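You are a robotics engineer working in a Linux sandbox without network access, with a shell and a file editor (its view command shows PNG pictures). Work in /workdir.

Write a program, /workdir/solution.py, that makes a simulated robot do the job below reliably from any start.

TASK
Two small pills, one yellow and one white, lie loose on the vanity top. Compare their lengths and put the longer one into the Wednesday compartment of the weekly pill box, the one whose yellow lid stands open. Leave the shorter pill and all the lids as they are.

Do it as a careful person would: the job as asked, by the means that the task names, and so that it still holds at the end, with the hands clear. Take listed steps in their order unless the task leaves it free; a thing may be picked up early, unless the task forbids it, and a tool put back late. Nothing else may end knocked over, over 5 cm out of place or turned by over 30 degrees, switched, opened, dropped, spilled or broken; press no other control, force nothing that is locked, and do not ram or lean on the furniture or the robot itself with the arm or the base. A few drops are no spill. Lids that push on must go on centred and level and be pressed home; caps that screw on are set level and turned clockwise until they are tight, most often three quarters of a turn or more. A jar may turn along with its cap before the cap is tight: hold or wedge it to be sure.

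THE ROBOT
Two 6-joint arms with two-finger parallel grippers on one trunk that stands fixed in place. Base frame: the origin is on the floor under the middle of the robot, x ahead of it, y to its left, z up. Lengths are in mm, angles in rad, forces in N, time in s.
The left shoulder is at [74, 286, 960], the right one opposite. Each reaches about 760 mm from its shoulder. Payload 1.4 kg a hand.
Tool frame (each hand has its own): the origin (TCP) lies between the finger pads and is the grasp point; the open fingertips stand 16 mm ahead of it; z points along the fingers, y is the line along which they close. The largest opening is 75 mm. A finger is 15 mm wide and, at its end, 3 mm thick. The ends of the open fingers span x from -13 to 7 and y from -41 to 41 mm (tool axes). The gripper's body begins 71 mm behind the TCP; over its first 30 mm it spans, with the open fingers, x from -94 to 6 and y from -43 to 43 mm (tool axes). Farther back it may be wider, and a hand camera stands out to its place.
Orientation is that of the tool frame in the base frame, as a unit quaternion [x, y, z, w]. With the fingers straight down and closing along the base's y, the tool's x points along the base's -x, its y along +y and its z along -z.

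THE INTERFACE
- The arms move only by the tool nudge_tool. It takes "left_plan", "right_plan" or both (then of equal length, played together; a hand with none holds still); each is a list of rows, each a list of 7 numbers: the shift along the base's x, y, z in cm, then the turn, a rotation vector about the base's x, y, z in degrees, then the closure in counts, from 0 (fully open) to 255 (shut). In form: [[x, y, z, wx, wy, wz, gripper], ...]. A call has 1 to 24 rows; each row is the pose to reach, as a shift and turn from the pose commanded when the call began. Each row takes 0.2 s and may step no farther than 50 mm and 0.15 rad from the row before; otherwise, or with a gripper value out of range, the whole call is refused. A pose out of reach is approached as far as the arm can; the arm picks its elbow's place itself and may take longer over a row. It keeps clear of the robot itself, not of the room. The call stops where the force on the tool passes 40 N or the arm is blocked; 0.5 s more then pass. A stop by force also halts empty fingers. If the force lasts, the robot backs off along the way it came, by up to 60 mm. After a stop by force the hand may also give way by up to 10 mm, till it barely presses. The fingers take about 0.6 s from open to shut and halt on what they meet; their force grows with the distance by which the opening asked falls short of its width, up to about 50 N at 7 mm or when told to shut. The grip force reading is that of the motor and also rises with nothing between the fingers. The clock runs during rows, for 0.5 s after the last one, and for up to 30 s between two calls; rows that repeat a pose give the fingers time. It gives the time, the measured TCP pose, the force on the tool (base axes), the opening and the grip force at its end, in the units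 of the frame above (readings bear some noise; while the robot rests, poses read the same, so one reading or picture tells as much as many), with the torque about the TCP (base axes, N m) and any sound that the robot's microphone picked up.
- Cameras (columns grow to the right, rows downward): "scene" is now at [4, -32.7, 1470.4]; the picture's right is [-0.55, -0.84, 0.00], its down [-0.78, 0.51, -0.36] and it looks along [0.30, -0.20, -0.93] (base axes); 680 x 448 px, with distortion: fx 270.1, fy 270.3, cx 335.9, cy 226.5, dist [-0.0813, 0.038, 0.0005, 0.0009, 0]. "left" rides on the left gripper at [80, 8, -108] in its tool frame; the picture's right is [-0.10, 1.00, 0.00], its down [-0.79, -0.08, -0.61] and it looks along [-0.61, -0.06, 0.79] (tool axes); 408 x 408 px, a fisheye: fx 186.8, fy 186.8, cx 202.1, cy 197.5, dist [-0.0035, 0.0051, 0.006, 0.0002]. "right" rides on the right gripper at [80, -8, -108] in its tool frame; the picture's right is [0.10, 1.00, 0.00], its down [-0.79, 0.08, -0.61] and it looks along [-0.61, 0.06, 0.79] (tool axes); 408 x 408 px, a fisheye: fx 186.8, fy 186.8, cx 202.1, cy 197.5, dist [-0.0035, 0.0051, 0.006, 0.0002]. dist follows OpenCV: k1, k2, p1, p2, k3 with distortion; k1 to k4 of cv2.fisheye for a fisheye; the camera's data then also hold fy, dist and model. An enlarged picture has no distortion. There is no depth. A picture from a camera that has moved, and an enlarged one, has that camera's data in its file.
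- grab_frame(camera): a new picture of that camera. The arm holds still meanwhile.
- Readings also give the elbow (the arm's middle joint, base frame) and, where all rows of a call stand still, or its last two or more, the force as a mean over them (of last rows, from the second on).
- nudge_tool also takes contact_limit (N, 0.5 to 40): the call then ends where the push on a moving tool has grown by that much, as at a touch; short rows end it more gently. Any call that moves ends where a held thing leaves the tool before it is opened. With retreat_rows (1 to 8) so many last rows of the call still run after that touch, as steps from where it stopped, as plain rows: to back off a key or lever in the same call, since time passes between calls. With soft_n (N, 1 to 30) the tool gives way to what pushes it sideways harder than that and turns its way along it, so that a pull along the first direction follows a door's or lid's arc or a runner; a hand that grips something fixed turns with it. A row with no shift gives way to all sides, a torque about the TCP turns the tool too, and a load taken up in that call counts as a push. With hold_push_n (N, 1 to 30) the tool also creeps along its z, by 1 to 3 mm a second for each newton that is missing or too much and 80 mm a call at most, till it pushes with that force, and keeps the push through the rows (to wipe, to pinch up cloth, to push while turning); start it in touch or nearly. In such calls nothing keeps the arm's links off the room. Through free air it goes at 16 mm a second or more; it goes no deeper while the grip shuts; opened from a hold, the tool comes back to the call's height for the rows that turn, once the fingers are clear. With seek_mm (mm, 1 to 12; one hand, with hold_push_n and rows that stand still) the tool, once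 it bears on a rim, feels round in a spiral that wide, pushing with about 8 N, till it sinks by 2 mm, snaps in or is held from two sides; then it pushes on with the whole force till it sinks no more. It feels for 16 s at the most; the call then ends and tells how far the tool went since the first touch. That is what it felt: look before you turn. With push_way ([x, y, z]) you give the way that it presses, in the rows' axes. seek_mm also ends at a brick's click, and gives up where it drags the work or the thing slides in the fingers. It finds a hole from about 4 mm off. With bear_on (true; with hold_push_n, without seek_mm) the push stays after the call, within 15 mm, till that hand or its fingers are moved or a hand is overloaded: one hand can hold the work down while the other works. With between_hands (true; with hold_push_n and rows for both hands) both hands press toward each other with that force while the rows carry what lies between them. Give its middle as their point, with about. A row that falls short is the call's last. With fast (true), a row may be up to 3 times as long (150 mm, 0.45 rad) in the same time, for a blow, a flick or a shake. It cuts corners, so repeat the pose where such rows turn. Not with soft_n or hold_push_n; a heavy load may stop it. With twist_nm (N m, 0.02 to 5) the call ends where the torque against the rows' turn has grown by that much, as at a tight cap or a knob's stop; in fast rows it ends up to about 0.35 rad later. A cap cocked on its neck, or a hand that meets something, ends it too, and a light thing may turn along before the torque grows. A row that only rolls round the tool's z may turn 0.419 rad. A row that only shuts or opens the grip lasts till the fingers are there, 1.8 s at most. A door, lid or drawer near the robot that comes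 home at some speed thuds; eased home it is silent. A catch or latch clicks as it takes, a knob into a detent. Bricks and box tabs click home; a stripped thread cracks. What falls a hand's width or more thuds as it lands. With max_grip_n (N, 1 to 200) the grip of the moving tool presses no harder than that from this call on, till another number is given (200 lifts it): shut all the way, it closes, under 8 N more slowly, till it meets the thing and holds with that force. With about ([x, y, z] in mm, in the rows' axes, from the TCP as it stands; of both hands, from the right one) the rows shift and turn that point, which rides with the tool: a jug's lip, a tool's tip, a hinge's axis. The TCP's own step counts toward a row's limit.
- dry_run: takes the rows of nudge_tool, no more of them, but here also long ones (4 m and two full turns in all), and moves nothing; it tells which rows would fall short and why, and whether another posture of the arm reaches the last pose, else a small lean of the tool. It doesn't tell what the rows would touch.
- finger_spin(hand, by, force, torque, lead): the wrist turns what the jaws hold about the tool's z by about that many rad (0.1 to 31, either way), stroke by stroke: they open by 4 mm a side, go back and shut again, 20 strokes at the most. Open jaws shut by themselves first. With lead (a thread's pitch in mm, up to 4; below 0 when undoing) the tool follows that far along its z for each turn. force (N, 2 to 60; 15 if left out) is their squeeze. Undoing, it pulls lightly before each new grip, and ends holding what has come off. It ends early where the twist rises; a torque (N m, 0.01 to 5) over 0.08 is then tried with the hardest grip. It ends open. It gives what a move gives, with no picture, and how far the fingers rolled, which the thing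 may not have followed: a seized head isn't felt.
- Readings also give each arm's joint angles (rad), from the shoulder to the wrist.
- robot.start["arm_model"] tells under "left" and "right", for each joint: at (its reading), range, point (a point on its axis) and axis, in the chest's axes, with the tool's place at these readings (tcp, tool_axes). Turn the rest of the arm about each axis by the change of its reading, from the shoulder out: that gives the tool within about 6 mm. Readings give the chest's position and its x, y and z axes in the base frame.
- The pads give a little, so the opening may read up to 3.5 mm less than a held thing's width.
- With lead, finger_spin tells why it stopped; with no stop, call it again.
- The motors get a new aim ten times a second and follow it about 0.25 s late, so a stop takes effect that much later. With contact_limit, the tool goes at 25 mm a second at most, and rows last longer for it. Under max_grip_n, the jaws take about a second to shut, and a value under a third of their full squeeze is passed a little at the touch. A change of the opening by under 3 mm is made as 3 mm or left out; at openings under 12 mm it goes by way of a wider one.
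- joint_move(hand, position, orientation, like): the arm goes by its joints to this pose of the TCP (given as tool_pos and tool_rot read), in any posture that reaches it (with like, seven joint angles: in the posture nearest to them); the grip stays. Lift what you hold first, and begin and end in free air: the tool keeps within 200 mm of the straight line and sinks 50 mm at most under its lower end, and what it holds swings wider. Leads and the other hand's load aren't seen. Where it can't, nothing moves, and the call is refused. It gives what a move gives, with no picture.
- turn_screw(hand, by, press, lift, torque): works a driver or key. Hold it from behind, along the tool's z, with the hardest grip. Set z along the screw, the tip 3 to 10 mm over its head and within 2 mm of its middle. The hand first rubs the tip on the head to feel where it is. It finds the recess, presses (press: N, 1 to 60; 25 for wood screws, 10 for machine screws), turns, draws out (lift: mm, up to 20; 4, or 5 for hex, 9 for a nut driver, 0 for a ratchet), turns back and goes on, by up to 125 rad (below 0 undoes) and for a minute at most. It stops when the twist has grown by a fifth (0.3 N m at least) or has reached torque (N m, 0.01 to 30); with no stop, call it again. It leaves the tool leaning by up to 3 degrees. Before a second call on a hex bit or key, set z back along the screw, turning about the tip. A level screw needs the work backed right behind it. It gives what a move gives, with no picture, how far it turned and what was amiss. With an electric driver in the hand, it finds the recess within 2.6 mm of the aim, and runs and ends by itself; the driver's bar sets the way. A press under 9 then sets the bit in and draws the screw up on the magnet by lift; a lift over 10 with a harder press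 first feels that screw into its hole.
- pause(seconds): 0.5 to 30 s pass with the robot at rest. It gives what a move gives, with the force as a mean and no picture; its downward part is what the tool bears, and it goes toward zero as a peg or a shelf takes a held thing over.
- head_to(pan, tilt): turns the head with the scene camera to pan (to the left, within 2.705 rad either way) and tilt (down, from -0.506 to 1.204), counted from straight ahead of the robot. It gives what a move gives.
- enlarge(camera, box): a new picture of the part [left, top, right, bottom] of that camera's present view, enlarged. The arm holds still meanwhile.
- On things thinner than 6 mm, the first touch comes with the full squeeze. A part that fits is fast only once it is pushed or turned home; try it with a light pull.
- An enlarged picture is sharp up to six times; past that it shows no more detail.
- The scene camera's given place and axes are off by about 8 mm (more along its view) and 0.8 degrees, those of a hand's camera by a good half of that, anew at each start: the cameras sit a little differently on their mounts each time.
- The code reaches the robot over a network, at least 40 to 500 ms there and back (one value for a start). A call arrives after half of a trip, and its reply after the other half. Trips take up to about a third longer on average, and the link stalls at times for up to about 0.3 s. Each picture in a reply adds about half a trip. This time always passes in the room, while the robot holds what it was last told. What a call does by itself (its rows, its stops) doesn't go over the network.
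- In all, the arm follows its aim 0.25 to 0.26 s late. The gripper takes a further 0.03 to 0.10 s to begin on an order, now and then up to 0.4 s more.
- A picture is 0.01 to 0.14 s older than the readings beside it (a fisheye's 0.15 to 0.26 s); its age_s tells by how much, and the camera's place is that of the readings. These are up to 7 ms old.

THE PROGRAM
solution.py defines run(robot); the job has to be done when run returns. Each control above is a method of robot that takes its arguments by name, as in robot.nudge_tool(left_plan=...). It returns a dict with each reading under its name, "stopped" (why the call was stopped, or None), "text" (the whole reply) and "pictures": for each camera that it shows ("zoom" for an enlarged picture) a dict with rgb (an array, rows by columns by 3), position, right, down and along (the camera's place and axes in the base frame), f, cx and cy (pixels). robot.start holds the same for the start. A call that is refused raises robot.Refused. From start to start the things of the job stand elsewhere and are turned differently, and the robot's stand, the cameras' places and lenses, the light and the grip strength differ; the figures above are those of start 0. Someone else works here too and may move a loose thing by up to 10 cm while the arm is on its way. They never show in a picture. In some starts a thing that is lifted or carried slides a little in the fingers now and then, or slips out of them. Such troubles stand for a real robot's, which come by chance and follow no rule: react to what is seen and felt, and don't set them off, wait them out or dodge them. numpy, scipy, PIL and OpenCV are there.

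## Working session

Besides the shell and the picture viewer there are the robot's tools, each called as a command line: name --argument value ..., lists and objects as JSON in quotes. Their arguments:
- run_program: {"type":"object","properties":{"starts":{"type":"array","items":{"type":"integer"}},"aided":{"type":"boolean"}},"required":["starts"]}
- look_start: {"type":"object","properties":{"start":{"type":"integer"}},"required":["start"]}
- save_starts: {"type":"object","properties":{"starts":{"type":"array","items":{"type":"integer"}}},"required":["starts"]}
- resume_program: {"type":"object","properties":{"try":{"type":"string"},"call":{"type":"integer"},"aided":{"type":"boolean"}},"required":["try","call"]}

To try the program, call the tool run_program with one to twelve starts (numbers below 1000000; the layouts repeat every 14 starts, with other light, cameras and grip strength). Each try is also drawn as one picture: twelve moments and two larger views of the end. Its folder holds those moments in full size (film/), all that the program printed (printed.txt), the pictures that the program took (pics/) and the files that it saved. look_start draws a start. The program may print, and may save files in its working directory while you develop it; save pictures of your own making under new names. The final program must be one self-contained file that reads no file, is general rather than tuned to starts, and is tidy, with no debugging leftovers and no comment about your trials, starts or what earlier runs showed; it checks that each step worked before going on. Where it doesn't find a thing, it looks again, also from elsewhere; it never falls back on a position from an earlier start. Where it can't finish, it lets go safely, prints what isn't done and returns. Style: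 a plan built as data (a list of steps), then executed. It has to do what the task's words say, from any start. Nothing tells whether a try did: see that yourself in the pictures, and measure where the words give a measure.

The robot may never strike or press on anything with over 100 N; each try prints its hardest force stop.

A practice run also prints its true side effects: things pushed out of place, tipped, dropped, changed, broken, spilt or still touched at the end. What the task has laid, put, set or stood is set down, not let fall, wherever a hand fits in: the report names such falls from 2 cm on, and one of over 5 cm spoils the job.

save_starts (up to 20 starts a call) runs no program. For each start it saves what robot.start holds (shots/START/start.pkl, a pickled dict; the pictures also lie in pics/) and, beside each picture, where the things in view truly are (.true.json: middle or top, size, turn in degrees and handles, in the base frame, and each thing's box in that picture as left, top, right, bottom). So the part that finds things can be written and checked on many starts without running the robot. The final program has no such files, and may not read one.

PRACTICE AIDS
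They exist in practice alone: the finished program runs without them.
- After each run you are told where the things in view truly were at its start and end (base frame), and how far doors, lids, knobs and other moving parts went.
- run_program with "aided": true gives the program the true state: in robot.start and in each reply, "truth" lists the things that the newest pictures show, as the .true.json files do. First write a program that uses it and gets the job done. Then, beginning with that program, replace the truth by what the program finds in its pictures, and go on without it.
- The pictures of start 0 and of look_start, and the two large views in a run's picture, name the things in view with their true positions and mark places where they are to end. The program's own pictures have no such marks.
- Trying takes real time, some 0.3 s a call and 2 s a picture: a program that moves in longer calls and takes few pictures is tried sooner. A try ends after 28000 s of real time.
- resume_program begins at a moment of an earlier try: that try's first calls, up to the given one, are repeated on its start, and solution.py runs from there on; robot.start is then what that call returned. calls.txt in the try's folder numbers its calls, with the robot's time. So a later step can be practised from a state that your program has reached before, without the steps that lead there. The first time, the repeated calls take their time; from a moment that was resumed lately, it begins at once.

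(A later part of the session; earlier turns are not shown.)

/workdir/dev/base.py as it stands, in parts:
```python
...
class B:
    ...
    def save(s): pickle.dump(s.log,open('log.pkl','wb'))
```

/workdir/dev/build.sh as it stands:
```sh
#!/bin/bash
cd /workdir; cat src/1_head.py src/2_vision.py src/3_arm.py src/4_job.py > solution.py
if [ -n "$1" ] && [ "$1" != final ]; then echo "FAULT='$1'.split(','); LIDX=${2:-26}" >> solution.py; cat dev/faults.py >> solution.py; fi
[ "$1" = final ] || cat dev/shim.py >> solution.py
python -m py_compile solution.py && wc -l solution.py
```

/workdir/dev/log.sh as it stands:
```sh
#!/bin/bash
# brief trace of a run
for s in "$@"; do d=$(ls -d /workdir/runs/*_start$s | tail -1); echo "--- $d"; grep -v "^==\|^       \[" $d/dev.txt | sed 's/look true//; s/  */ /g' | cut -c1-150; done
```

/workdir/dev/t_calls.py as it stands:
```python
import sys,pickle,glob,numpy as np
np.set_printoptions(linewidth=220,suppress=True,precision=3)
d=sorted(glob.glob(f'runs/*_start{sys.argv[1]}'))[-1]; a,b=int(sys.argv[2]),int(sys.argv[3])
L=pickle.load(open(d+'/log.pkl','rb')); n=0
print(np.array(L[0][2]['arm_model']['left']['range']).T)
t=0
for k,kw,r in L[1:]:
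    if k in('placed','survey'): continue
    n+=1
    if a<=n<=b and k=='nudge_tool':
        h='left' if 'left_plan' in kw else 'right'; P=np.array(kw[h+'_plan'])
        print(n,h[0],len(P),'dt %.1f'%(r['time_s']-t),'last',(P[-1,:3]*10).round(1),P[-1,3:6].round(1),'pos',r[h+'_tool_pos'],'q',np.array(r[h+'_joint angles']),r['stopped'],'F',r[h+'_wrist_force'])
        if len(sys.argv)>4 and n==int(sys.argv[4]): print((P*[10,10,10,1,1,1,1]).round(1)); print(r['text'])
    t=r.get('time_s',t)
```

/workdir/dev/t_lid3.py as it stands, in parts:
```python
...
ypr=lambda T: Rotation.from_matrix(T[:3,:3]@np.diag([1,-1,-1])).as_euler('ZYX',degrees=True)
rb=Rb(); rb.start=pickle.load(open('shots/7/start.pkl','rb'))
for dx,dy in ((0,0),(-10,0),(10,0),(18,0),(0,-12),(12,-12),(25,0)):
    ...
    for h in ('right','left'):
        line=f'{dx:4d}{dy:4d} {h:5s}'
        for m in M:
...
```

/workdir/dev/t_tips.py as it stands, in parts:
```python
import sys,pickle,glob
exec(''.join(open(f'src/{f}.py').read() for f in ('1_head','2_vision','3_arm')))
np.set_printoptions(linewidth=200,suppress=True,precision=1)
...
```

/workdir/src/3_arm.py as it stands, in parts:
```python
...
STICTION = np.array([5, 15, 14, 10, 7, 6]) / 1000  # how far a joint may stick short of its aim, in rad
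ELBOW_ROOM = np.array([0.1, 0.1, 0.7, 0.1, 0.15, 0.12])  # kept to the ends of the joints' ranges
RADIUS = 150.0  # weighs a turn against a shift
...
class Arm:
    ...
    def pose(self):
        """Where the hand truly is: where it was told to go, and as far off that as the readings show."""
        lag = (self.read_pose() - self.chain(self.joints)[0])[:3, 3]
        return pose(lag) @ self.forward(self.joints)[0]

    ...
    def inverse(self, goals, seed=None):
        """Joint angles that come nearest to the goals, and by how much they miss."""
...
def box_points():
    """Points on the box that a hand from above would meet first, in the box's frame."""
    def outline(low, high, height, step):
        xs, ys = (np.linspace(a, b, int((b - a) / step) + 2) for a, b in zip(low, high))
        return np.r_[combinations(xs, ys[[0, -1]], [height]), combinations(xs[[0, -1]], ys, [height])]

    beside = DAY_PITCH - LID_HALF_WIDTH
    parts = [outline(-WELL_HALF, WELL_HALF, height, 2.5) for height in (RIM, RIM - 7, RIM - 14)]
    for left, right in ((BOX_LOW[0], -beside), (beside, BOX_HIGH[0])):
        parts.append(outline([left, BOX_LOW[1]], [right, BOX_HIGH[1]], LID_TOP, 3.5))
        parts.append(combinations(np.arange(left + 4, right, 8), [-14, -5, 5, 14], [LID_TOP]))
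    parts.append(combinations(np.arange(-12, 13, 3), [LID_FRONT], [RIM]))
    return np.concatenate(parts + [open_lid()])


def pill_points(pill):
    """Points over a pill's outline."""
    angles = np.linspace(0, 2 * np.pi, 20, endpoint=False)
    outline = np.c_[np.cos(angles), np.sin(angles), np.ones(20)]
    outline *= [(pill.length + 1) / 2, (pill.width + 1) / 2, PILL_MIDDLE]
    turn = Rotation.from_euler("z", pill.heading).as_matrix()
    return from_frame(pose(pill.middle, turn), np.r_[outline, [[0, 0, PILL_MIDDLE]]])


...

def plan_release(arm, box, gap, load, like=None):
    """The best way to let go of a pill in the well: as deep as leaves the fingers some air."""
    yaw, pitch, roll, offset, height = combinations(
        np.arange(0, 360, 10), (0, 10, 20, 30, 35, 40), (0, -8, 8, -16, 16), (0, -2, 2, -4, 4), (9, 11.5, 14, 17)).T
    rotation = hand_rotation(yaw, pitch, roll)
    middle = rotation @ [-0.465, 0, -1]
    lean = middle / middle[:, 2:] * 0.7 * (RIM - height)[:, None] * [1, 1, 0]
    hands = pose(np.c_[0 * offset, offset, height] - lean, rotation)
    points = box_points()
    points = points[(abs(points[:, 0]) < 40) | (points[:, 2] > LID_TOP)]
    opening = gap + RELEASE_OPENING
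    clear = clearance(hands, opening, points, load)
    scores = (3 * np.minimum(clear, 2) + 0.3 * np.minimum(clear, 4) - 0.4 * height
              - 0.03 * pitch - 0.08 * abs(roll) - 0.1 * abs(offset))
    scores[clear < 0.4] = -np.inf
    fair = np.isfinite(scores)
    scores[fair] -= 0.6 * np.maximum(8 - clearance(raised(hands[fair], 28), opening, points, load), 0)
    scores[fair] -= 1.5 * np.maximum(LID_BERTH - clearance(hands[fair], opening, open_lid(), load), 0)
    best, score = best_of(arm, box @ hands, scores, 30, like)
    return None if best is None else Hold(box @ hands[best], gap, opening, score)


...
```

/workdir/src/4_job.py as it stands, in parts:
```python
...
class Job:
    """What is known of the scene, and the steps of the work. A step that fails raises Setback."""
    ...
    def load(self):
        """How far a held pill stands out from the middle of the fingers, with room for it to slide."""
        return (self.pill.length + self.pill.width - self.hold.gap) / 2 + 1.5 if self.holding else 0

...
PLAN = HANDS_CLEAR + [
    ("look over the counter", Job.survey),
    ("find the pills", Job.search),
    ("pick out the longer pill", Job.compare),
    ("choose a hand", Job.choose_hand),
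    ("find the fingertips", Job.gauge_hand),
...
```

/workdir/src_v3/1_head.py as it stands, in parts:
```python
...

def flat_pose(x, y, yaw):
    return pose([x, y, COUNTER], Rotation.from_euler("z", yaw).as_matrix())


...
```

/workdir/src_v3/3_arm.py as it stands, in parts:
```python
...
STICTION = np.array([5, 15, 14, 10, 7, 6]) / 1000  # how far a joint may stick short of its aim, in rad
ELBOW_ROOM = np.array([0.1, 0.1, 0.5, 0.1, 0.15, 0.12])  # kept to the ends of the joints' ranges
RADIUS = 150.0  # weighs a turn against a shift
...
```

```bash
cd /workdir && cat > dev/t_elbow.py <<'E'
import sys,pickle,json,glob,time; sys.path.insert(0,'dev')
src=''.join(open(f'src/{f}.py').read() for f in ('1_head','2_vision','3_arm'))
G="[0.1, 0.1, 0.7,"
assert G in src
M=[]
for v in ("[0.1, 0.1, 0.5,","[0.1, 0.1, 0.6,",G): m={}; exec(src.replace(G,v),m); M.append(m)
import numpy as np
from scipy.spatial.transform import Rotation
np.set_printoptions(linewidth=200,suppress=True,precision=2)
class Rb: pass
ypr=lambda T: Rotation.from_matrix(T[:3,:3]@np.diag([1,-1,-1])).as_euler('ZYX',degrees=True)
rb=Rb(); rb.start=pickle.load(open('shots/7/start.pkl','rb'))
print(M[0]['Arm'](rb,'left').limits.T)
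for dx,dy in ((0,0),(-10,0),(10,0),(18,0),(25,0),(32,0)):
    box=M[0]['flat_pose'](600+dx,-31+dy,np.radians(115))
    for h in ('right','left'):
        line=f'{dx:4d}{dy:4d} {h:5s}'
        for m in M:
            arm=m['Arm'](rb,h); r=m['plan_release'](arm,box,6.4,9.5)
            if r is None: line+=' | None'; continue
            rel=np.linalg.inv(box)@r.pose; lid=m['from_frame'](box,m['open_lid'](30))
            a=ypr(rel).round().astype(int)
            line+=f" | z{rel[2,3]:.0f} {a[0]},{a[1]},{a[2]} s{r.score:.1f} lid {m['clearance'](r.pose[None],r.opening,lid,9)[0]:.1f} el {arm.inverse(r.pose)[0][2]:.2f}"
        print(line)
E
python dev/t_elbow.py
```

```text
[[-2.58 -1.54  0.03 -1.54  0.03 -2.06]
 [ 3.02  2.06  3.05  1.54  3.11  2.06]]
   0   0 right | z17 90,30,0 s-1.9 lid 6.7 el 0.70 | z17 90,30,0 s-2.2 lid 6.7 el 0.70 | z17 90,30,0 s-2.7 lid 6.7 el 0.70
   0   0 left  | z17 0,35,-16 s-5.7 lid 7.2 el 0.80 | z17 0,35,-16 s-5.7 lid 7.2 el 0.80 | z17 0,35,-16 s-5.7 lid 7.2 el 0.80
 -10   0 right | z17 90,30,0 s-1.3 lid 8.4 el 0.80 | z17 90,30,0 s-1.3 lid 8.4 el 0.80 | z17 90,30,0 s-1.4 lid 8.4 el 0.80
 -10   0 left  | z17 0,30,-16 s-3.0 lid 7.2 el 0.64 | z17 0,30,-16 s-3.4 lid 7.2 el 0.64 | z17 0,30,-16 s-3.9 lid 7.2 el 0.64
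  10   0 right | z17 90,35,0 s-2.8 lid 6.5 el 0.81 | z17 90,35,0 s-2.8 lid 6.5 el 0.81 | z17 90,35,0 s-2.8 lid 6.5 el 0.81
  10   0 left  | z17 0,35,-16 s-5.8 lid 7.2 el 0.66 | z17 0,35,-16 s-6.0 lid 7.2 el 0.66 | z17 0,35,-16 s-6.3 lid 7.2 el 0.66
  18   0 right | z17 90,35,0 s-2.9 lid 6.5 el 0.70 | z17 90,35,0 s-3.2 lid 6.5 el 0.70 | z17 90,35,0 s-3.6 lid 6.5 el 0.70
  18   0 left  | z17 0,35,-16 s-7.6 lid 7.2 el 0.51 | z17 0,35,-16 s-8.3 lid 5.4 el 0.54 | z17 0,35,-16 s-9.2 lid 5.4 el 0.54
  25   0 right | z17 90,35,0 s-5.2 lid 6.5 el 0.58 | z17 90,35,0 s-6.1 lid 6.5 el 0.58 | z17 90,35,0 s-6.8 lid 6.5 el 0.58
  25   0 left  | None | None | None
  32   0 right | z17 90,35,0 s-12.4 lid 1.5 el 0.57 | z17 90,40,0 s-13.1 lid 0.9 el 0.83 | z17 90,40,0 s-13.1 lid 0.9 el 0.83
  32   0 left  | None | None | None
```

run_program --starts '[787974,171227,421113,976661,63,77,91,105]'

```text
start 787974: the program ran to its end; ended at 149 s after 64 calls; force stops 0; side effects: none; picture: runs/036_start787974/film.png
truly, at the start (base frame, mm): Wednesday well top [445.0, 46.0, 802.0], turned -92.0 degrees; Tuesday lid middle [445.0, 72.0, 824.0], turned to -0.0 degrees (shut 0.0, open 125.0); Thursday lid middle [443.0, 20.0, 824.0], turned to -0.0 degrees (shut 0.0, open 125.0); Monday lid middle [446.0, 98.0, 824.0], turned to -0.0 degrees (shut 0.0, open 125.0); Friday lid middle [443.0, -6.0, 824.0], turned to -0.0 degrees (shut 0.0, open 125.0); Wednesday lid middle [478.0, 45.0, 842.0], turned to 120.0 degrees (shut 0.0, open 125.0); Saturday lid middle [442.0, -32.0, 824.0], turned to -0.0 degrees (shut 0.0, open 125.0); pill box middle [444.0, 20.0, 811.0], turned -92.0 degrees; Sunday lid middle [441.0, -58.0, 824.0], turned to -0.0 degrees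 (shut 0.0, open 125.0); nail brush middle [677.0, -231.0, 817.0], turned -76.0 degrees; sponge middle [652.0, 17.0, 816.0]; toothbrush middle [718.0, -142.0, 808.0], turned 11.0 degrees; toothbrush middle [714.0, -102.0, 808.0], turned -2.0 degrees
truly, at the end (base frame, mm): fish oil capsule middle [451.0, 41.0, 807.0], turned -161.0 degrees; Wednesday well top [445.0, 46.0, 802.0], turned -92.0 degrees; vitamin tablet middle [441.0, -85.0, 802.0], turned -84.0 degrees; Sunday lid middle [441.0, -58.0, 824.0], turned to -0.0 degrees (shut 0.0, open 125.0); Monday lid middle [446.0, 98.0, 824.0], turned to -0.0 degrees (shut 0.0, open 125.0)
truly, parts that move: Tuesday lid turns from 0 (shut) to 125 (open) degrees: -0 at the start, -0 to -0 on the way, -0 at the end; Thursday lid turns from 0 (shut) to 125 (open) degrees: -0 at the start, -0 to -0 on the way, -0 at the end; Monday lid turns from 0 (shut) to 125 (open) degrees: -0 at the start, -0 to -0 on the way, -0 at the end; Friday lid turns from 0 (shut) to 125 (open) degrees: -0 at the start, -0 to -0 on the way, -0 at the end; Wednesday lid turns from 0 (shut) to 125 (open) degrees: 120 at the start, 120 to 120 on the way, 120 at the end; Saturday lid turns from 0 (shut) to 125 (open) degrees: -0 at the start, -0 to -0 on the way, -0 at the end; Sunday lid turns from 0 (shut) to 125 (open) degrees: -0 at the start, -0 to -0 on the way, -0 at the end; dental drawer slides from 0 (shut) to 380 (open) mm: 0 at the start, 0 to 0 on the way, 0 at the end
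the white pill is 8 mm long, the yellow pill is 15 mm long
done: the yellow pill is in the Wednesday well

start 171227: the program ran to its end; ended at 275 s after 118 calls; force stops 0; side effects: none; picture: runs/036_start171227/film.png
truly, at the start (base frame, mm): Wednesday well top [600.0, -31.0, 802.0], turned 115.0 degrees; Wednesday lid middle [570.0, -45.0, 842.0], turned to 120.0 degrees (shut 0.0, open 125.0); Sunday lid middle [557.0, 64.0, 824.0], turned to -0.0 degrees (shut 0.0, open 125.0); Saturday lid middle [568.0, 40.0, 824.0], turned to -0.0 degrees (shut 0.0, open 125.0); Friday lid middle [579.0, 16.0, 824.0], turned to -0.0 degrees (shut 0.0, open 125.0); Thursday lid middle [590.0, -7.0, 824.0], turned to -0.0 degrees (shut 0.0, open 125.0); pill box middle [589.0, -8.0, 811.0], turned 115.0 degrees; Tuesday lid middle [612.0, -54.0, 824.0], turned to -0.0 degrees (shut 0.0, open 125.0); Monday lid middle [623.0, -78.0, 824.0], turned to -0.0 degrees (shut 0.0, open 125.0)
truly, at the end (base frame, mm): fish oil capsule middle [597.0, -31.0, 807.0], turned 19.0 degrees; Wednesday well top [600.0, -31.0, 802.0], turned 115.0 degrees
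truly, parts that move: Wednesday lid turns from 0 (shut) to 125 (open) degrees: 120 at the start, 120 to 120 on the way, 120 at the end; Sunday lid turns from 0 (shut) to 125 (open) degrees: -0 at the start, -0 to -0 on the way, -0 at the end; Saturday lid turns from 0 (shut) to 125 (open) degrees: -0 at the start, -0 to -0 on the way, -0 at the end; Friday lid turns from 0 (shut) to 125 (open) degrees: -0 at the start, -0 to -0 on the way, -0 at the end; Thursday lid turns from 0 (shut) to 125 (open) degrees: -0 at the start, -0 to -0 on the way, -0 at the end; Tuesday lid turns from 0 (shut) to 125 (open) degrees: -0 at the start, -0 to -0 on the way, -0 at the end; Monday lid turns from 0 (shut) to 125 (open) degrees: -0 at the start, -0 to -0 on the way, -0 at the end; grooming drawer slides from 0 (shut) to 380 (open) mm: 0 at the start, 0 to 0 on the way, 0 at the end
the white pill is 8 mm long, the yellow pill is 15 mm long
could not carry it to the Wednesday well: that is a stretch for the left hand, which passes the pill to the other
done: the yellow pill is in the Wednesday well

start 421113: the program ran to its end; ended at 293 s after 110 calls; force stops 0; side effects: none; picture: runs/036_start421113/film.png
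truly, at the start (base frame, mm): Wednesday well top [600.0, -31.0, 802.0], turned 115.0 degrees; Wednesday lid middle [570.0, -45.0, 842.0], turned to 120.0 degrees (shut 0.0, open 125.0); Sunday lid middle [557.0, 64.0, 824.0], turned to -0.0 degrees (shut 0.0, open 125.0); Saturday lid middle [568.0, 40.0, 824.0], turned to -0.0 degrees (shut 0.0, open 125.0); Friday lid middle [579.0, 16.0, 824.0], turned to -0.0 degrees (shut 0.0, open 125.0); Thursday lid middle [590.0, -7.0, 824.0], turned to -0.0 degrees (shut 0.0, open 125.0); pill box middle [589.0, -8.0, 811.0], turned 115.0 degrees; Tuesday lid middle [612.0, -54.0, 824.0], turned to -0.0 degrees (shut 0.0, open 125.0); Monday lid middle [623.0, -78.0, 824.0], turned to -0.0 degrees (shut 0.0, open 125.0)
truly, at the end (base frame, mm): fish oil capsule middle [596.0, -31.0, 807.0], turned 30.0 degrees; Wednesday well top [599.0, -30.0, 802.0], turned 115.0 degrees
truly, parts that move: Wednesday lid turns from 0 (shut) to 125 (open) degrees: 120 at the start, 120 to 120 on the way, 120 at the end; Sunday lid turns from 0 (shut) to 125 (open) degrees: -0 at the start, -0 to -0 on the way, -0 at the end; Saturday lid turns from 0 (shut) to 125 (open) degrees: -0 at the start, -0 to -0 on the way, -0 at the end; Friday lid turns from 0 (shut) to 125 (open) degrees: -0 at the start, -0 to -0 on the way, -0 at the end; Thursday lid turns from 0 (shut) to 125 (open) degrees: -0 at the start, -0 to -0 on the way, -0 at the end; Tuesday lid turns from 0 (shut) to 125 (open) degrees: -0 at the start, -0 to -0 on the way, -0 at the end; Monday lid turns from 0 (shut) to 125 (open) degrees: -0 at the start, -0 to -0 on the way, -0 at the end; grooming drawer slides from 0 (shut) to 380 (open) mm: 0 at the start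, 0 to 0 on the way, 0 at the end
the white pill is 8 mm long, the yellow pill is 16 mm long
could not carry it to the Wednesday well: that is a stretch for the left hand, which passes the pill to the other
done: the yellow pill is in the Wednesday well

start 976661: the program ran to its end; ended at 354 s after 155 calls; force stops 0; side effects: none; picture: runs/036_start976661/film.png
truly, at the start (base frame, mm): Wednesday well top [600.0, -31.0, 802.0], turned 115.0 degrees; Wednesday lid middle [570.0, -45.0, 842.0], turned to 120.0 degrees (shut 0.0, open 125.0); Sunday lid middle [557.0, 64.0, 824.0], turned to -0.0 degrees (shut 0.0, open 125.0); Saturday lid middle [568.0, 40.0, 824.0], turned to -0.0 degrees (shut 0.0, open 125.0); Friday lid middle [579.0, 17.0, 824.0], turned to -0.0 degrees (shut 0.0, open 125.0); Thursday lid middle [590.0, -7.0, 824.0], turned to -0.0 degrees (shut 0.0, open 125.0); pill box middle [589.0, -7.0, 811.0], turned 115.0 degrees; Tuesday lid middle [612.0, -54.0, 824.0], turned to -0.0 degrees (shut 0.0, open 125.0); Monday lid middle [623.0, -78.0, 824.0], turned to -0.0 degrees (shut 0.0, open 125.0)
truly, at the end (base frame, mm): fish oil capsule middle [596.0, -32.0, 807.0], turned 24.0 degrees; Wednesday well top [600.0, -31.0, 802.0], turned 115.0 degrees
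truly, parts that move: Wednesday lid turns from 0 (shut) to 125 (open) degrees: 120 at the start, 120 to 120 on the way, 120 at the end; Sunday lid turns from 0 (shut) to 125 (open) degrees: -0 at the start, -0 to -0 on the way, -0 at the end; Saturday lid turns from 0 (shut) to 125 (open) degrees: -0 at the start, -0 to -0 on the way, -0 at the end; Friday lid turns from 0 (shut) to 125 (open) degrees: -0 at the start, -0 to -0 on the way, -0 at the end; Thursday lid turns from 0 (shut) to 125 (open) degrees: -0 at the start, -0 to -0 on the way, -0 at the end; Tuesday lid turns from 0 (shut) to 125 (open) degrees: -0 at the start, -0 to -0 on the way, -0 at the end; Monday lid turns from 0 (shut) to 125 (open) degrees: -0 at the start, -0 to -0 on the way, -0 at the end; grooming drawer slides from 0 (shut) to 380 (open) mm: 0 at the start, 0 to 0 on the way, 0 at the end
the white pill is 8 mm long, the yellow pill is 16 mm long
could not carry it to the Wednesday well: that is a stretch for the left hand, which passes the pill to the other
could not put it in: the right arm stopped short (stopped in row 5 (right hand): the held thing left the tool; the commanded pose is now the measured one)
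done: the yellow pill is in the Wednesday well

start 63: the program ran to its end; ended at 337 s after 122 calls; force stops 0; side effects: none; picture: runs/036_start63/film.png
truly, at the start (base frame, mm): Wednesday well top [600.0, -31.0, 802.0], turned 115.0 degrees; Wednesday lid middle [570.0, -45.0, 842.0], turned to 120.0 degrees (shut 0.0, open 125.0); Sunday lid middle [557.0, 64.0, 824.0], turned to -0.0 degrees (shut 0.0, open 125.0); Saturday lid middle [568.0, 40.0, 824.0], turned to -0.0 degrees (shut 0.0, open 125.0); Friday lid middle [579.0, 16.0, 824.0], turned to -0.0 degrees (shut 0.0, open 125.0); Thursday lid middle [590.0, -7.0, 824.0], turned to -0.0 degrees (shut 0.0, open 125.0); pill box middle [589.0, -8.0, 811.0], turned 115.0 degrees; Tuesday lid middle [612.0, -54.0, 824.0], turned to -0.0 degrees (shut 0.0, open 125.0); Monday lid middle [623.0, -78.0, 824.0], turned to -0.0 degrees (shut 0.0, open 125.0)
truly, at the end (base frame, mm): fish oil capsule middle [601.0, -31.0, 807.0], turned 23.0 degrees; Wednesday well top [600.0, -31.0, 802.0], turned 115.0 degrees
truly, parts that move: Wednesday lid turns from 0 (shut) to 125 (open) degrees: 120 at the start, 120 to 120 on the way, 120 at the end; Sunday lid turns from 0 (shut) to 125 (open) degrees: -0 at the start, -0 to -0 on the way, -0 at the end; Saturday lid turns from 0 (shut) to 125 (open) degrees: -0 at the start, -0 to -0 on the way, -0 at the end; Friday lid turns from 0 (shut) to 125 (open) degrees: -0 at the start, -0 to -0 on the way, -0 at the end; Thursday lid turns from 0 (shut) to 125 (open) degrees: -0 at the start, -0 to -0 on the way, -0 at the end; Tuesday lid turns from 0 (shut) to 125 (open) degrees: -0 at the start, -0 to -0 on the way, -0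 at the end; Monday lid turns from 0 (shut) to 125 (open) degrees: -0 at the start, -0 to -0 on the way, -0 at the end; grooming drawer slides from 0 (shut) to 380 (open) mm: 0 at the start, 0 to 0 on the way, 0 at the end
the white pill is 8 mm long, the yellow pill is 16 mm long
could not carry it to the Wednesday well: that is a stretch for the left hand, which passes the pill to the other
done: the yellow pill is in the Wednesday well

start 77: the program ran to its end; ended at 282 s after 118 calls; force stops 0; side effects: none; picture: runs/036_start77/film.png
truly, at the start (base frame, mm): Wednesday well top [600.0, -31.0, 802.0], turned 115.0 degrees; Wednesday lid middle [570.0, -45.0, 842.0], turned to 120.0 degrees (shut 0.0, open 125.0); Sunday lid middle [557.0, 64.0, 824.0], turned to -0.0 degrees (shut 0.0, open 125.0); Saturday lid middle [568.0, 40.0, 824.0], turned to -0.0 degrees (shut 0.0, open 125.0); Friday lid middle [579.0, 17.0, 824.0], turned to -0.0 degrees (shut 0.0, open 125.0); Thursday lid middle [590.0, -7.0, 824.0], turned to -0.0 degrees (shut 0.0, open 125.0); pill box middle [589.0, -7.0, 811.0], turned 115.0 degrees; Tuesday lid middle [612.0, -54.0, 824.0], turned to -0.0 degrees (shut 0.0, open 125.0); Monday lid middle [623.0, -78.0, 824.0], turned to -0.0 degrees (shut 0.0, open 125.0)
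truly, at the end (base frame, mm): fish oil capsule middle [594.0, -27.0, 807.0], turned 32.0 degrees; Wednesday well top [600.0, -31.0, 802.0], turned 115.0 degrees
truly, parts that move: Wednesday lid turns from 0 (shut) to 125 (open) degrees: 120 at the start, 120 to 120 on the way, 120 at the end; Sunday lid turns from 0 (shut) to 125 (open) degrees: -0 at the start, -0 to -0 on the way, -0 at the end; Saturday lid turns from 0 (shut) to 125 (open) degrees: -0 at the start, -0 to -0 on the way, -0 at the end; Friday lid turns from 0 (shut) to 125 (open) degrees: -0 at the start, -0 to -0 on the way, -0 at the end; Thursday lid turns from 0 (shut) to 125 (open) degrees: -0 at the start, -0 to -0 on the way, -0 at the end; Tuesday lid turns from 0 (shut) to 125 (open) degrees: -0 at the start, -0 to -0 on the way, -0 at the end; Monday lid turns from 0 (shut) to 125 (open) degrees: -0 at the start, -0 to -0 on the way, -0 at the end; grooming drawer slides from 0 (shut) to 380 (open) mm: 0 at the start, 0 to 0 on the way, 0 at the end
the white pill is 8 mm long, the yellow pill is 16 mm long
could not carry it to the Wednesday well: that is a stretch for the left hand, which passes the pill to the other
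done: the yellow pill is in the Wednesday well

start 91: the program ran to its end; ended at 305 s after 119 calls; force stops 0; side effects: none; picture: runs/036_start91/film.png
truly, at the start (base frame, mm): Wednesday well top [600.0, -31.0, 802.0], turned 115.0 degrees; Wednesday lid middle [570.0, -45.0, 842.0], turned to 120.0 degrees (shut 0.0, open 125.0); Sunday lid middle [557.0, 64.0, 824.0], turned to -0.0 degrees (shut 0.0, open 125.0); Saturday lid middle [568.0, 40.0, 824.0], turned to -0.0 degrees (shut 0.0, open 125.0); Friday lid middle [579.0, 17.0, 824.0], turned to -0.0 degrees (shut 0.0, open 125.0); Thursday lid middle [590.0, -7.0, 824.0], turned to -0.0 degrees (shut 0.0, open 125.0); pill box middle [589.0, -7.0, 811.0], turned 115.0 degrees; Tuesday lid middle [612.0, -54.0, 824.0], turned to -0.0 degrees (shut 0.0, open 125.0); Monday lid middle [623.0, -78.0, 824.0], turned to -0.0 degrees (shut 0.0, open 125.0)
truly, at the end (base frame, mm): fish oil capsule middle [599.0, -35.0, 807.0], turned 43.0 degrees; Wednesday well top [601.0, -32.0, 802.0], turned 115.0 degrees
truly, parts that move: Wednesday lid turns from 0 (shut) to 125 (open) degrees: 120 at the start, 120 to 120 on the way, 120 at the end; Sunday lid turns from 0 (shut) to 125 (open) degrees: -0 at the start, -0 to -0 on the way, 0 at the end; Saturday lid turns from 0 (shut) to 125 (open) degrees: -0 at the start, -0 to -0 on the way, 0 at the end; Friday lid turns from 0 (shut) to 125 (open) degrees: -0 at the start, -0 to -0 on the way, -0 at the end; Thursday lid turns from 0 (shut) to 125 (open) degrees: -0 at the start, -0 to -0 on the way, -0 at the end; Tuesday lid turns from 0 (shut) to 125 (open) degrees: -0 at the start, -0 to -0 on the way, -0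 at the end; Monday lid turns from 0 (shut) to 125 (open) degrees: -0 at the start, -0 to -0 on the way, -0 at the end; grooming drawer slides from 0 (shut) to 380 (open) mm: 0 at the start, 0 to 0 on the way, 0 at the end
the white pill is 8 mm long, the yellow pill is 16 mm long
could not carry it to the Wednesday well: that is a stretch for the left hand, which passes the pill to the other
done: the yellow pill is in the Wednesday well

start 105: the program ran to its end; ended at 259 s after 112 calls; force stops 0; side effects: none; picture: runs/036_start105/film.png
truly, at the start (base frame, mm): Wednesday well top [600.0, -31.0, 802.0], turned 115.0 degrees; Wednesday lid middle [570.0, -45.0, 842.0], turned to 120.0 degrees (shut 0.0, open 125.0); Sunday lid middle [557.0, 64.0, 824.0], turned to -0.0 degrees (shut 0.0, open 125.0); Saturday lid middle [568.0, 40.0, 824.0], turned to -0.0 degrees (shut 0.0, open 125.0); Friday lid middle [579.0, 16.0, 824.0], turned to -0.0 degrees (shut 0.0, open 125.0); Thursday lid middle [590.0, -7.0, 824.0], turned to -0.0 degrees (shut 0.0, open 125.0); pill box middle [589.0, -8.0, 811.0], turned 115.0 degrees; Tuesday lid middle [612.0, -54.0, 824.0], turned to -0.0 degrees (shut 0.0, open 125.0); Monday lid middle [623.0, -78.0, 824.0], turned to -0.0 degrees (shut 0.0, open 125.0)
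truly, at the end (base frame, mm): fish oil capsule middle [597.0, -30.0, 807.0], turned 21.0 degrees; Wednesday well top [600.0, -31.0, 802.0], turned 115.0 degrees
truly, parts that move: Wednesday lid turns from 0 (shut) to 125 (open) degrees: 120 at the start, 120 to 120 on the way, 120 at the end; Sunday lid turns from 0 (shut) to 125 (open) degrees: -0 at the start, -0 to -0 on the way, -0 at the end; Saturday lid turns from 0 (shut) to 125 (open) degrees: -0 at the start, -0 to -0 on the way, -0 at the end; Friday lid turns from 0 (shut) to 125 (open) degrees: -0 at the start, -0 to -0 on the way, -0 at the end; Thursday lid turns from 0 (shut) to 125 (open) degrees: -0 at the start, -0 to -0 on the way, -0 at the end; Tuesday lid turns from 0 (shut) to 125 (open) degrees: -0 at the start, -0 to -0 on the way, -0 at the end; Monday lid turns from 0 (shut) to 125 (open) degrees: -0 at the start, -0 to -0 on the way, -0 at the end; grooming drawer slides from 0 (shut) to 380 (open) mm: 0 at the start, 0 to 0 on the way, 0 at the end
the white pill is 8 mm long, the yellow pill is 16 mm long
could not carry it to the Wednesday well: that is a stretch for the left hand, which passes the pill to the other
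done: the yellow pill is in the Wednesday well
```

```bash
cd /workdir && dev/log.sh 976661 | tail -52; dev/log.sh 787974 | tail -24
```

```text
--- /workdir/runs/036_start976661
 box [605.4 -39.8] 114.0 ['w [494.3 -4.7 803. ] h78 8.4x7.5', 'y [506.2 219.6 803. ] h56 15.7x8.1'] head [-1. 0.1 1.1]
 left hold [506.2 219.6 800. ] [-123.6 0. 0. ] in box [122.4 0. 0. ] gap 8.1 open 16.1 score 15.1
 tips [-6. -0.6 5.6]
 #26 grip 16.1 -> 17.0 0.0
 #27 [511.5 211.9 882.7] miss [ 6.2 -7.7 -1.1] 5.1 vs [ 3.5 -8.6 -82.7] gap 17.0 box -
 #31 [505.7 219.9 832.5] miss [0.7 0.5 0.6] 0.1 vs [ -0.2 0.5 -32.5] gap 17.0 box -
 #36 [505.7 220.3 814.2] miss [0. 0.8 0.2] 0.4 vs [ -0.3 0.7 -14.2] gap 17.0 box -
 left hold [506.2 219.7 800. ] [-120.8 0. 0. ] in box [125.2 0. 0. ] gap 8.1 open 16.1 score 15.2
 #38 [507.7 220.3 800.9] miss [0.4 0.6 0.2] 0.6 vs [-1.3 -1. -0.9] gap 17.0 box -
 #39 grip 0.0 -> 6.5 9.0
 SETBACK that is a stretch for the left hand, which passes the pill to the other
 #41 grip 0.0 -> 6.5 8.9
 #45 [403.1 27.3 830.4] miss [-5.3 4.3 -2.5] 0.7 vs [ -2.7 9.6 -30.4] gap 6.5
 #48 [408.6 19.9 819.3] miss [-0.6 -0.4 0.3] 0.4 vs [ 0.8 1.2 -19.3] gap 6.5 box -
 #50 grip 14.5 -> 14.5 0.0
 box [605. -38.9] 114.0 ['w [493.9 -3.8 803. ] h83 8.4x7.5', 'y [409.3 18.9 803. ] h57 15.7x8.1'] head [-1.2 0.1 1.4]
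 right hold [409.9 20. 800.8] [-122.6 8. 0. ] in box [123.4 8. 0. ] gap 8.1 open 16.1 score 15.0
 tips [ 5.3 -0.1 -5.9]
 #75 grip 16.1 -> 15.0 0.0
 #76 [407.5 9.7 882.4] miss [ -1.9 -10.3 -2.7] 2.6 vs [ -1.5 -3.5 -82.2] gap 15.0 box [604.8 -39.3] 113.9
 #80 [408.7 20.3 833.9] miss [-0.1 -0.4 -0.2] 0.3 vs [ -4.1 1. -32.8] gap 15.0 box -
 #82 [429.2 -64.2 828.8] miss [-2.3 0.7 0.7] 0.8 vs [ -1.3 3.6 -28.1] gap 15.0
 #85 [433.8 -66.4 831.5] miss [ 0.6 -0.9 0.6] 0.9 vs [ -2.8 -1.3 -30.6] gap 15.0 box -
 #87 [433.5 -65.4 814.8] miss [ 0.5 -0.7 -0. ] 0.3 vs [ -1.2 -0.5 -14. ] gap 15.0 box -
 right hold [433.5 -64.5 800.8] [-127. 8. 0.] in box [119.1 8. 0. ] gap 8.1 open 16.1 score 15.0
 #89 [434. -63.6 801.6] miss [-0.5 0.3 0.2] 0.3 vs [-1.1 0.2 -0.6] gap 15.0 box -
 #90 grip 0.0 -> 6.5 9.2
 #94 [492.7 -54.4 821.4] miss [-0.8 0.3 -0.1] 1.1 vs [ 90.8 31. -57.5] gap 6.5
 #99 [602.8 -43.7 837.5] miss [ 0.5 -3.9 -1.1] 0.9 vs [ -8.1 -3.9 -19. ] gap 6.5 box [604.2 -38.9] 113.9
 #102 [605.5 -39.5 841.3] miss [ 0.5 -0.9 -0.2] 0.4 vs [-12.8 -1.1 -20.7] gap 6.5 box [604.3 -38.9] 113.9
 #109 [601.3 -37.8 830.3] miss [-0.5 0.8 0.3] 0.4 vs [ -6.1 2.2 -11.8] gap 6.5 box [603.9 -39.1] 113.6
 #111 [604.6 -39.5 833.6] miss [ 0.5 -0.2 -0.1] 0.7 vs [ -8.5 -0.7 -14.3] gap 6.5 box [604. -39.1] 113.7
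 #114 [601.5 -39.8 830.6] miss [-0.6 0.3 -0.3] 0.6 vs [ -6.1 0.3 -12.2] gap 6.5 box [603.9 -39. ] 113.7
 #121 [603.1 -39.8 826. ] miss [-0.3 -0.1 -0.3] 0.5 vs [-3.3 -0.4 -8.5] gap 6.5 box [603.8 -39.2] 113.8
 #128 [603.4 -38.3 831.3] miss [0.1 0.4 0.9] 0.5 vs [ -6.9 1. -12.5] gap 6.5 box [603.9 -39.1] 113.7
 right hold [604.2 -39. 817. ] [-156.3 30. 0. ] in box [90. 30. 0.] gap 6.5 open 10.5 score -2.0
 #130 [606.5 -38.1 823.4] miss [ 0.5 -0.2 0.1] 0.8 vs [-5.3 -0.1 -4.4] gap 6.5 box [603.6 -39.3] 113.8
 !#131 right stopped in row 5 (right hand): the held thing left the tool; the commanded pose is now the measured one ['stopped in row 5 (right hand): 
 SETBACK the right arm stopped short (stopped in row 5 (right hand): the held thing left the tool; the commanded pose is now the measured one)
 #132 grip 0.0 -> 0.0 22.6
 box [605.8 -40.6] 114.0 ['w [494.6 -5.6 803. ] h104 8.4x7.5'] head [-0.7 0. 0.8]
 #152 [574.7 -78.4 906.6] miss [-1. -0.4 2.5] 0.9 vs [ -87.8 -121.1 -94.5] gap 0.0 box [606. -40.4] 114.2
--- /workdir/runs/036_start787974
 box [465.5 30.7] -91.9 ['w [ 462.1 -101.1 803. ] h73 8.4x7.7', 'y [ 447.3 -152.7 803. ] h20 15.3x8.3'] head [ 4.2 0.3 -6.4]
 right hold [ 447.3 -152.7 800. ] [-160.2 0. 0. ] in box [-68.3 0. 0. ] gap 8.3 open 16.3 score 15.2
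 tips [ 4.8 3. -0.4]
 #25 grip 16.3 -> 16.0 0.1
 #26 [ 467.4 -169.8 888.1] miss [ 20.9 -16.7 3.6] 1.9 vs [-13.1 -23. -88.1] gap 16.0 box [467.2 31.7] -92.1
 #29 [ 447. -152.9 884.3] miss [ 0.2 -0.1 -0.3] 0.2 vs [ 0.7 -0.3 -84.3] gap 16.0 box [467.4 30.7] -92.2
 #32 [ 448.3 -153.1 831.8] miss [-0.2 -1.4 -0.4] 0.3 vs [ -0.2 -0.9 -31.8] gap 16.0 box [466.3 33.2] -91.6
 #34 [ 446.7 -152.5 812.1] miss [-0.2 0. -0.8] 0.4 vs [ 0.8 0.1 -12.1] gap 16.0 box [465.9 33.5] -91.3
 right hold [ 447.5 -152.2 800. ] [-157.5 0. 0. ] in box [-66.2 0. 0. ] gap 8.3 open 16.3 score 15.2
 #36 [ 448.4 -152.3 802.5] miss [-0. -0.3 0.4] 0.4 vs [-0.9 -0.5 -2.5] gap 16.0 box [465.6 33.2] -91.2
 #39 [ 449. -151.4 802.7] miss [0.1 0.8 0.2] 0.4 vs [-1.7 0.2 -2.7] gap 16.0 box [466.2 32.8] -91.6
 #40 grip 0.0 -> 6.5 6.6
 #46 [465.4 27. 845.9] miss [-1.1 -3.1 -5.4] 0.8 vs [-10. -3.8 -27.1] gap 6.5
 #48 [465.4 31.4 841.2] miss [-0.4 0.9 -0.3] 0.4 vs [ -8.2 0.5 -22.8] gap 6.5 box [465.8 30.5] -92.0
 #50 [464.8 30.1 831.6] miss [0. 0.3 0.4] 0.3 vs [ -4.3 -0.4 -14. ] gap 6.5 box [465.8 30.4] -92.0
 right hold [465.5 30.4 817. ] [178. 20. 0.] in box [-90. 20. 0.] gap 6.5 open 10.5 score -0.8
 #52 [465.7 29.6 817.7] miss [-0. -0.3 0.2] 0.4 vs [-0.5 -0.8 -0.5] gap 6.5 box [465.7 30.3] -91.9
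 #53 grip 10.5 -> 10.5 0.1
 #60 [466.2 -19.7 904.8] miss [1.5 0.1 3.8] 0.6 vs [ -68.1 115.2 -104.8] gap 10.5 box [466.4 30.3] -92.1
```

```bash
cd /workdir && cat dev/t_last.py; python - <<'E'
import pickle,numpy as np,cv2
from PIL import Image
L=pickle.load(open('runs/036_start976661/log.pkl','rb')); n=0; ims=[]
for k,kw,r in L[1:]:
    if k in('placed','survey'): continue
    n+=1
    if n in (94,111,128,130):
        im=r['pictures']['zoom']['rgb']; h,w=im.shape[:2]; print(n,im.shape,r.get('time_s'))
        ims.append(cv2.resize(im[int(h*.35):int(h*.8),int(w*.28):int(w*.73)],(450,450)))
Image.fromarray(np.hstack(ims)).save('pics/slip.png')
E
python dev/t_calls.py 976661 128 132
```

```text
import sys,pickle,glob,numpy as np,cv2
rows=[]
for s in sys.argv[1:]:
    d=sorted(glob.glob(f'runs/*_start{s}'))[-1]
    L=pickle.load(open(d+'/log.pkl','rb')); n=0; P=[]
    for k,kw,r in L[1:]:
        if k in('placed','survey'): continue
        n+=1
        if k=='enlarge' and kw['camera']!='scene':
            im=r['pictures']['zoom']['rgb']; h,w=im.shape[:2]
            im=cv2.resize(im[int(.3*h):int(.85*h),int(.225*w):int(.775*w)],(300,300)).copy(); cv2.putText(im,f'{s} #{n}',(4,16),0,.5,(255,0,0),2); P.append(im)
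    rows.append(np.hstack(P[-5:]))
cv2.imwrite('pics/last.png',np.vstack(rows)[...,::-1])
94 (408, 408, 3) None
111 (408, 408, 3) None
128 (408, 408, 3) None
130 (408, 408, 3) None
[[-2.583 -1.536  0.     0.035 -1.536  0.035 -2.059]
 [ 3.019  2.059  0.     3.054  1.536  3.107  2.059]]
129 r 17 dt 4.8 last [ -0.2  -0.8 -16.4] [-0.1  0.5 -0.1] pos [595.0, -26.4, 842.2] q [0.487 1.119 0.    0.719 0.74  1.642 0.063] None F [-7.4, -4.5, 0.3]
131 r 14 dt 1.9 last [-0.6  0.1 -0.1] [-0.3  0.8  0.1] pos [593.8, -29.3, 833.9] q [0.483 1.15  0.    0.682 0.771 1.635 0.063] stopped in row 5 (right hand): the held thing left the tool; the commanded pose is now the measured one F [-5.2, -2.5, -0.3]
132 r 4 dt 1.4 last [0. 0. 0.] [0. 0. 0.] pos [593.8, -29.3, 834.0] q [0.483 1.148 0.    0.684 0.771 1.635 0.063] None F [-3.8, -2.5, -1.1]
```

View /workdir/pics/slip.png

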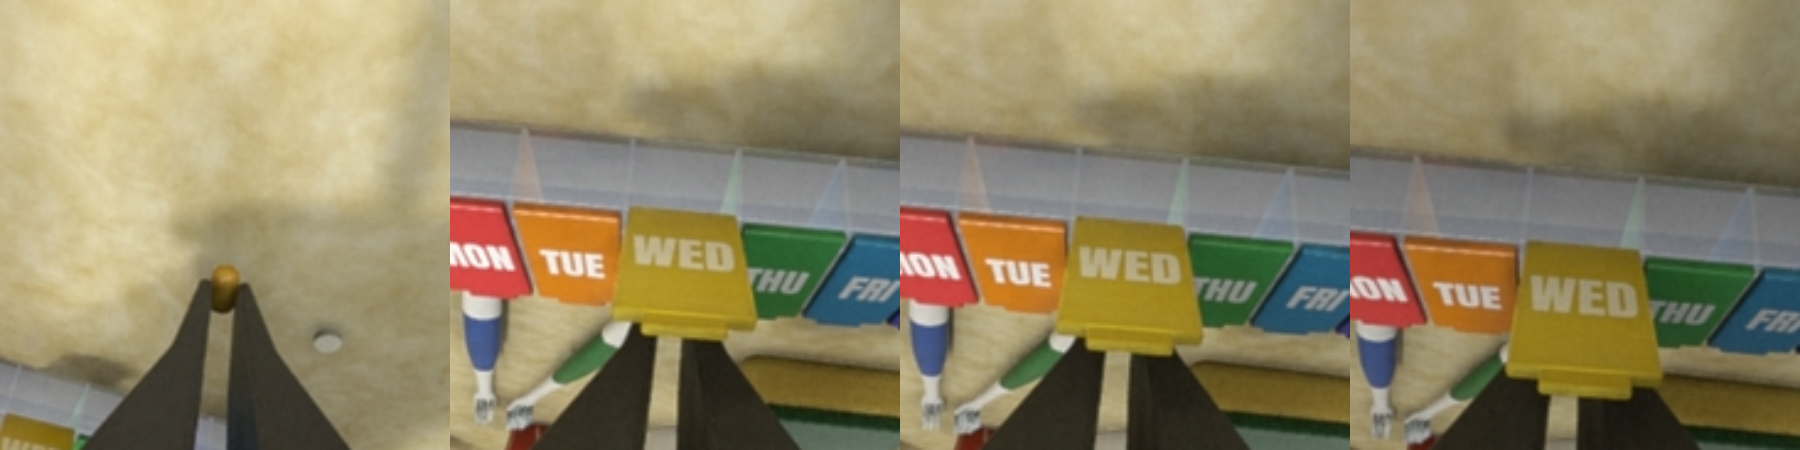

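```bash
cd /workdir && cat dev/faults.py
```

```text
# fault injection (development only)
_F={'n':0}
def _once(k):
    if _F.get(k): return False
    _F[k]=1; return True
_sv,_ca=Job.survey,Job.carry
def survey(s):
    _sv(s)
    if 'blind' in FAULT and _once('blind'): s.pills={}
    if 'blindlater' in FAULT and s.longer: s.pills.pop(s.longer,None)
def carry(s):
    if 'boxoff' in FAULT and _once('boxoff'): s.box=pose([-50,60,0])@s.box
    _ca(s)
    if 'relay' in FAULT and _once('relay'): raise Setback('INJECTED relay')
    if 'lid' in FAULT and _once('lid'):
        a=s.arm; a.ease(pose(s.box[:3,0]*(LIDX if s.box[1,0]<0 else -LIDX)+[0,0,2])@a.pose); a.grip(14); s.holding=False; raise Setback('INJECTED drop on lids')
for _v in (PLAN,):
    _v[:]=[(n,{'survey':survey,'carry':carry}.get(f.__name__,f)) for n,f in _v]
```

```bash
cd /workdir && cp -r src src_v4 && cat >> dev/faults.py <<'E'
_cm=Job.compare
def compare(s):
    first=s.longer is None
    _cm(s)
    if 'white' in FAULT and first: s.longer='white'
for _v in (PLAN,):
    _v[:]=[(n,{'compare':compare}.get(f.__name__,f)) for n,f in _v]
ROUNDS=3
E
dev/build.sh white
```

```text
1269 solution.py
```

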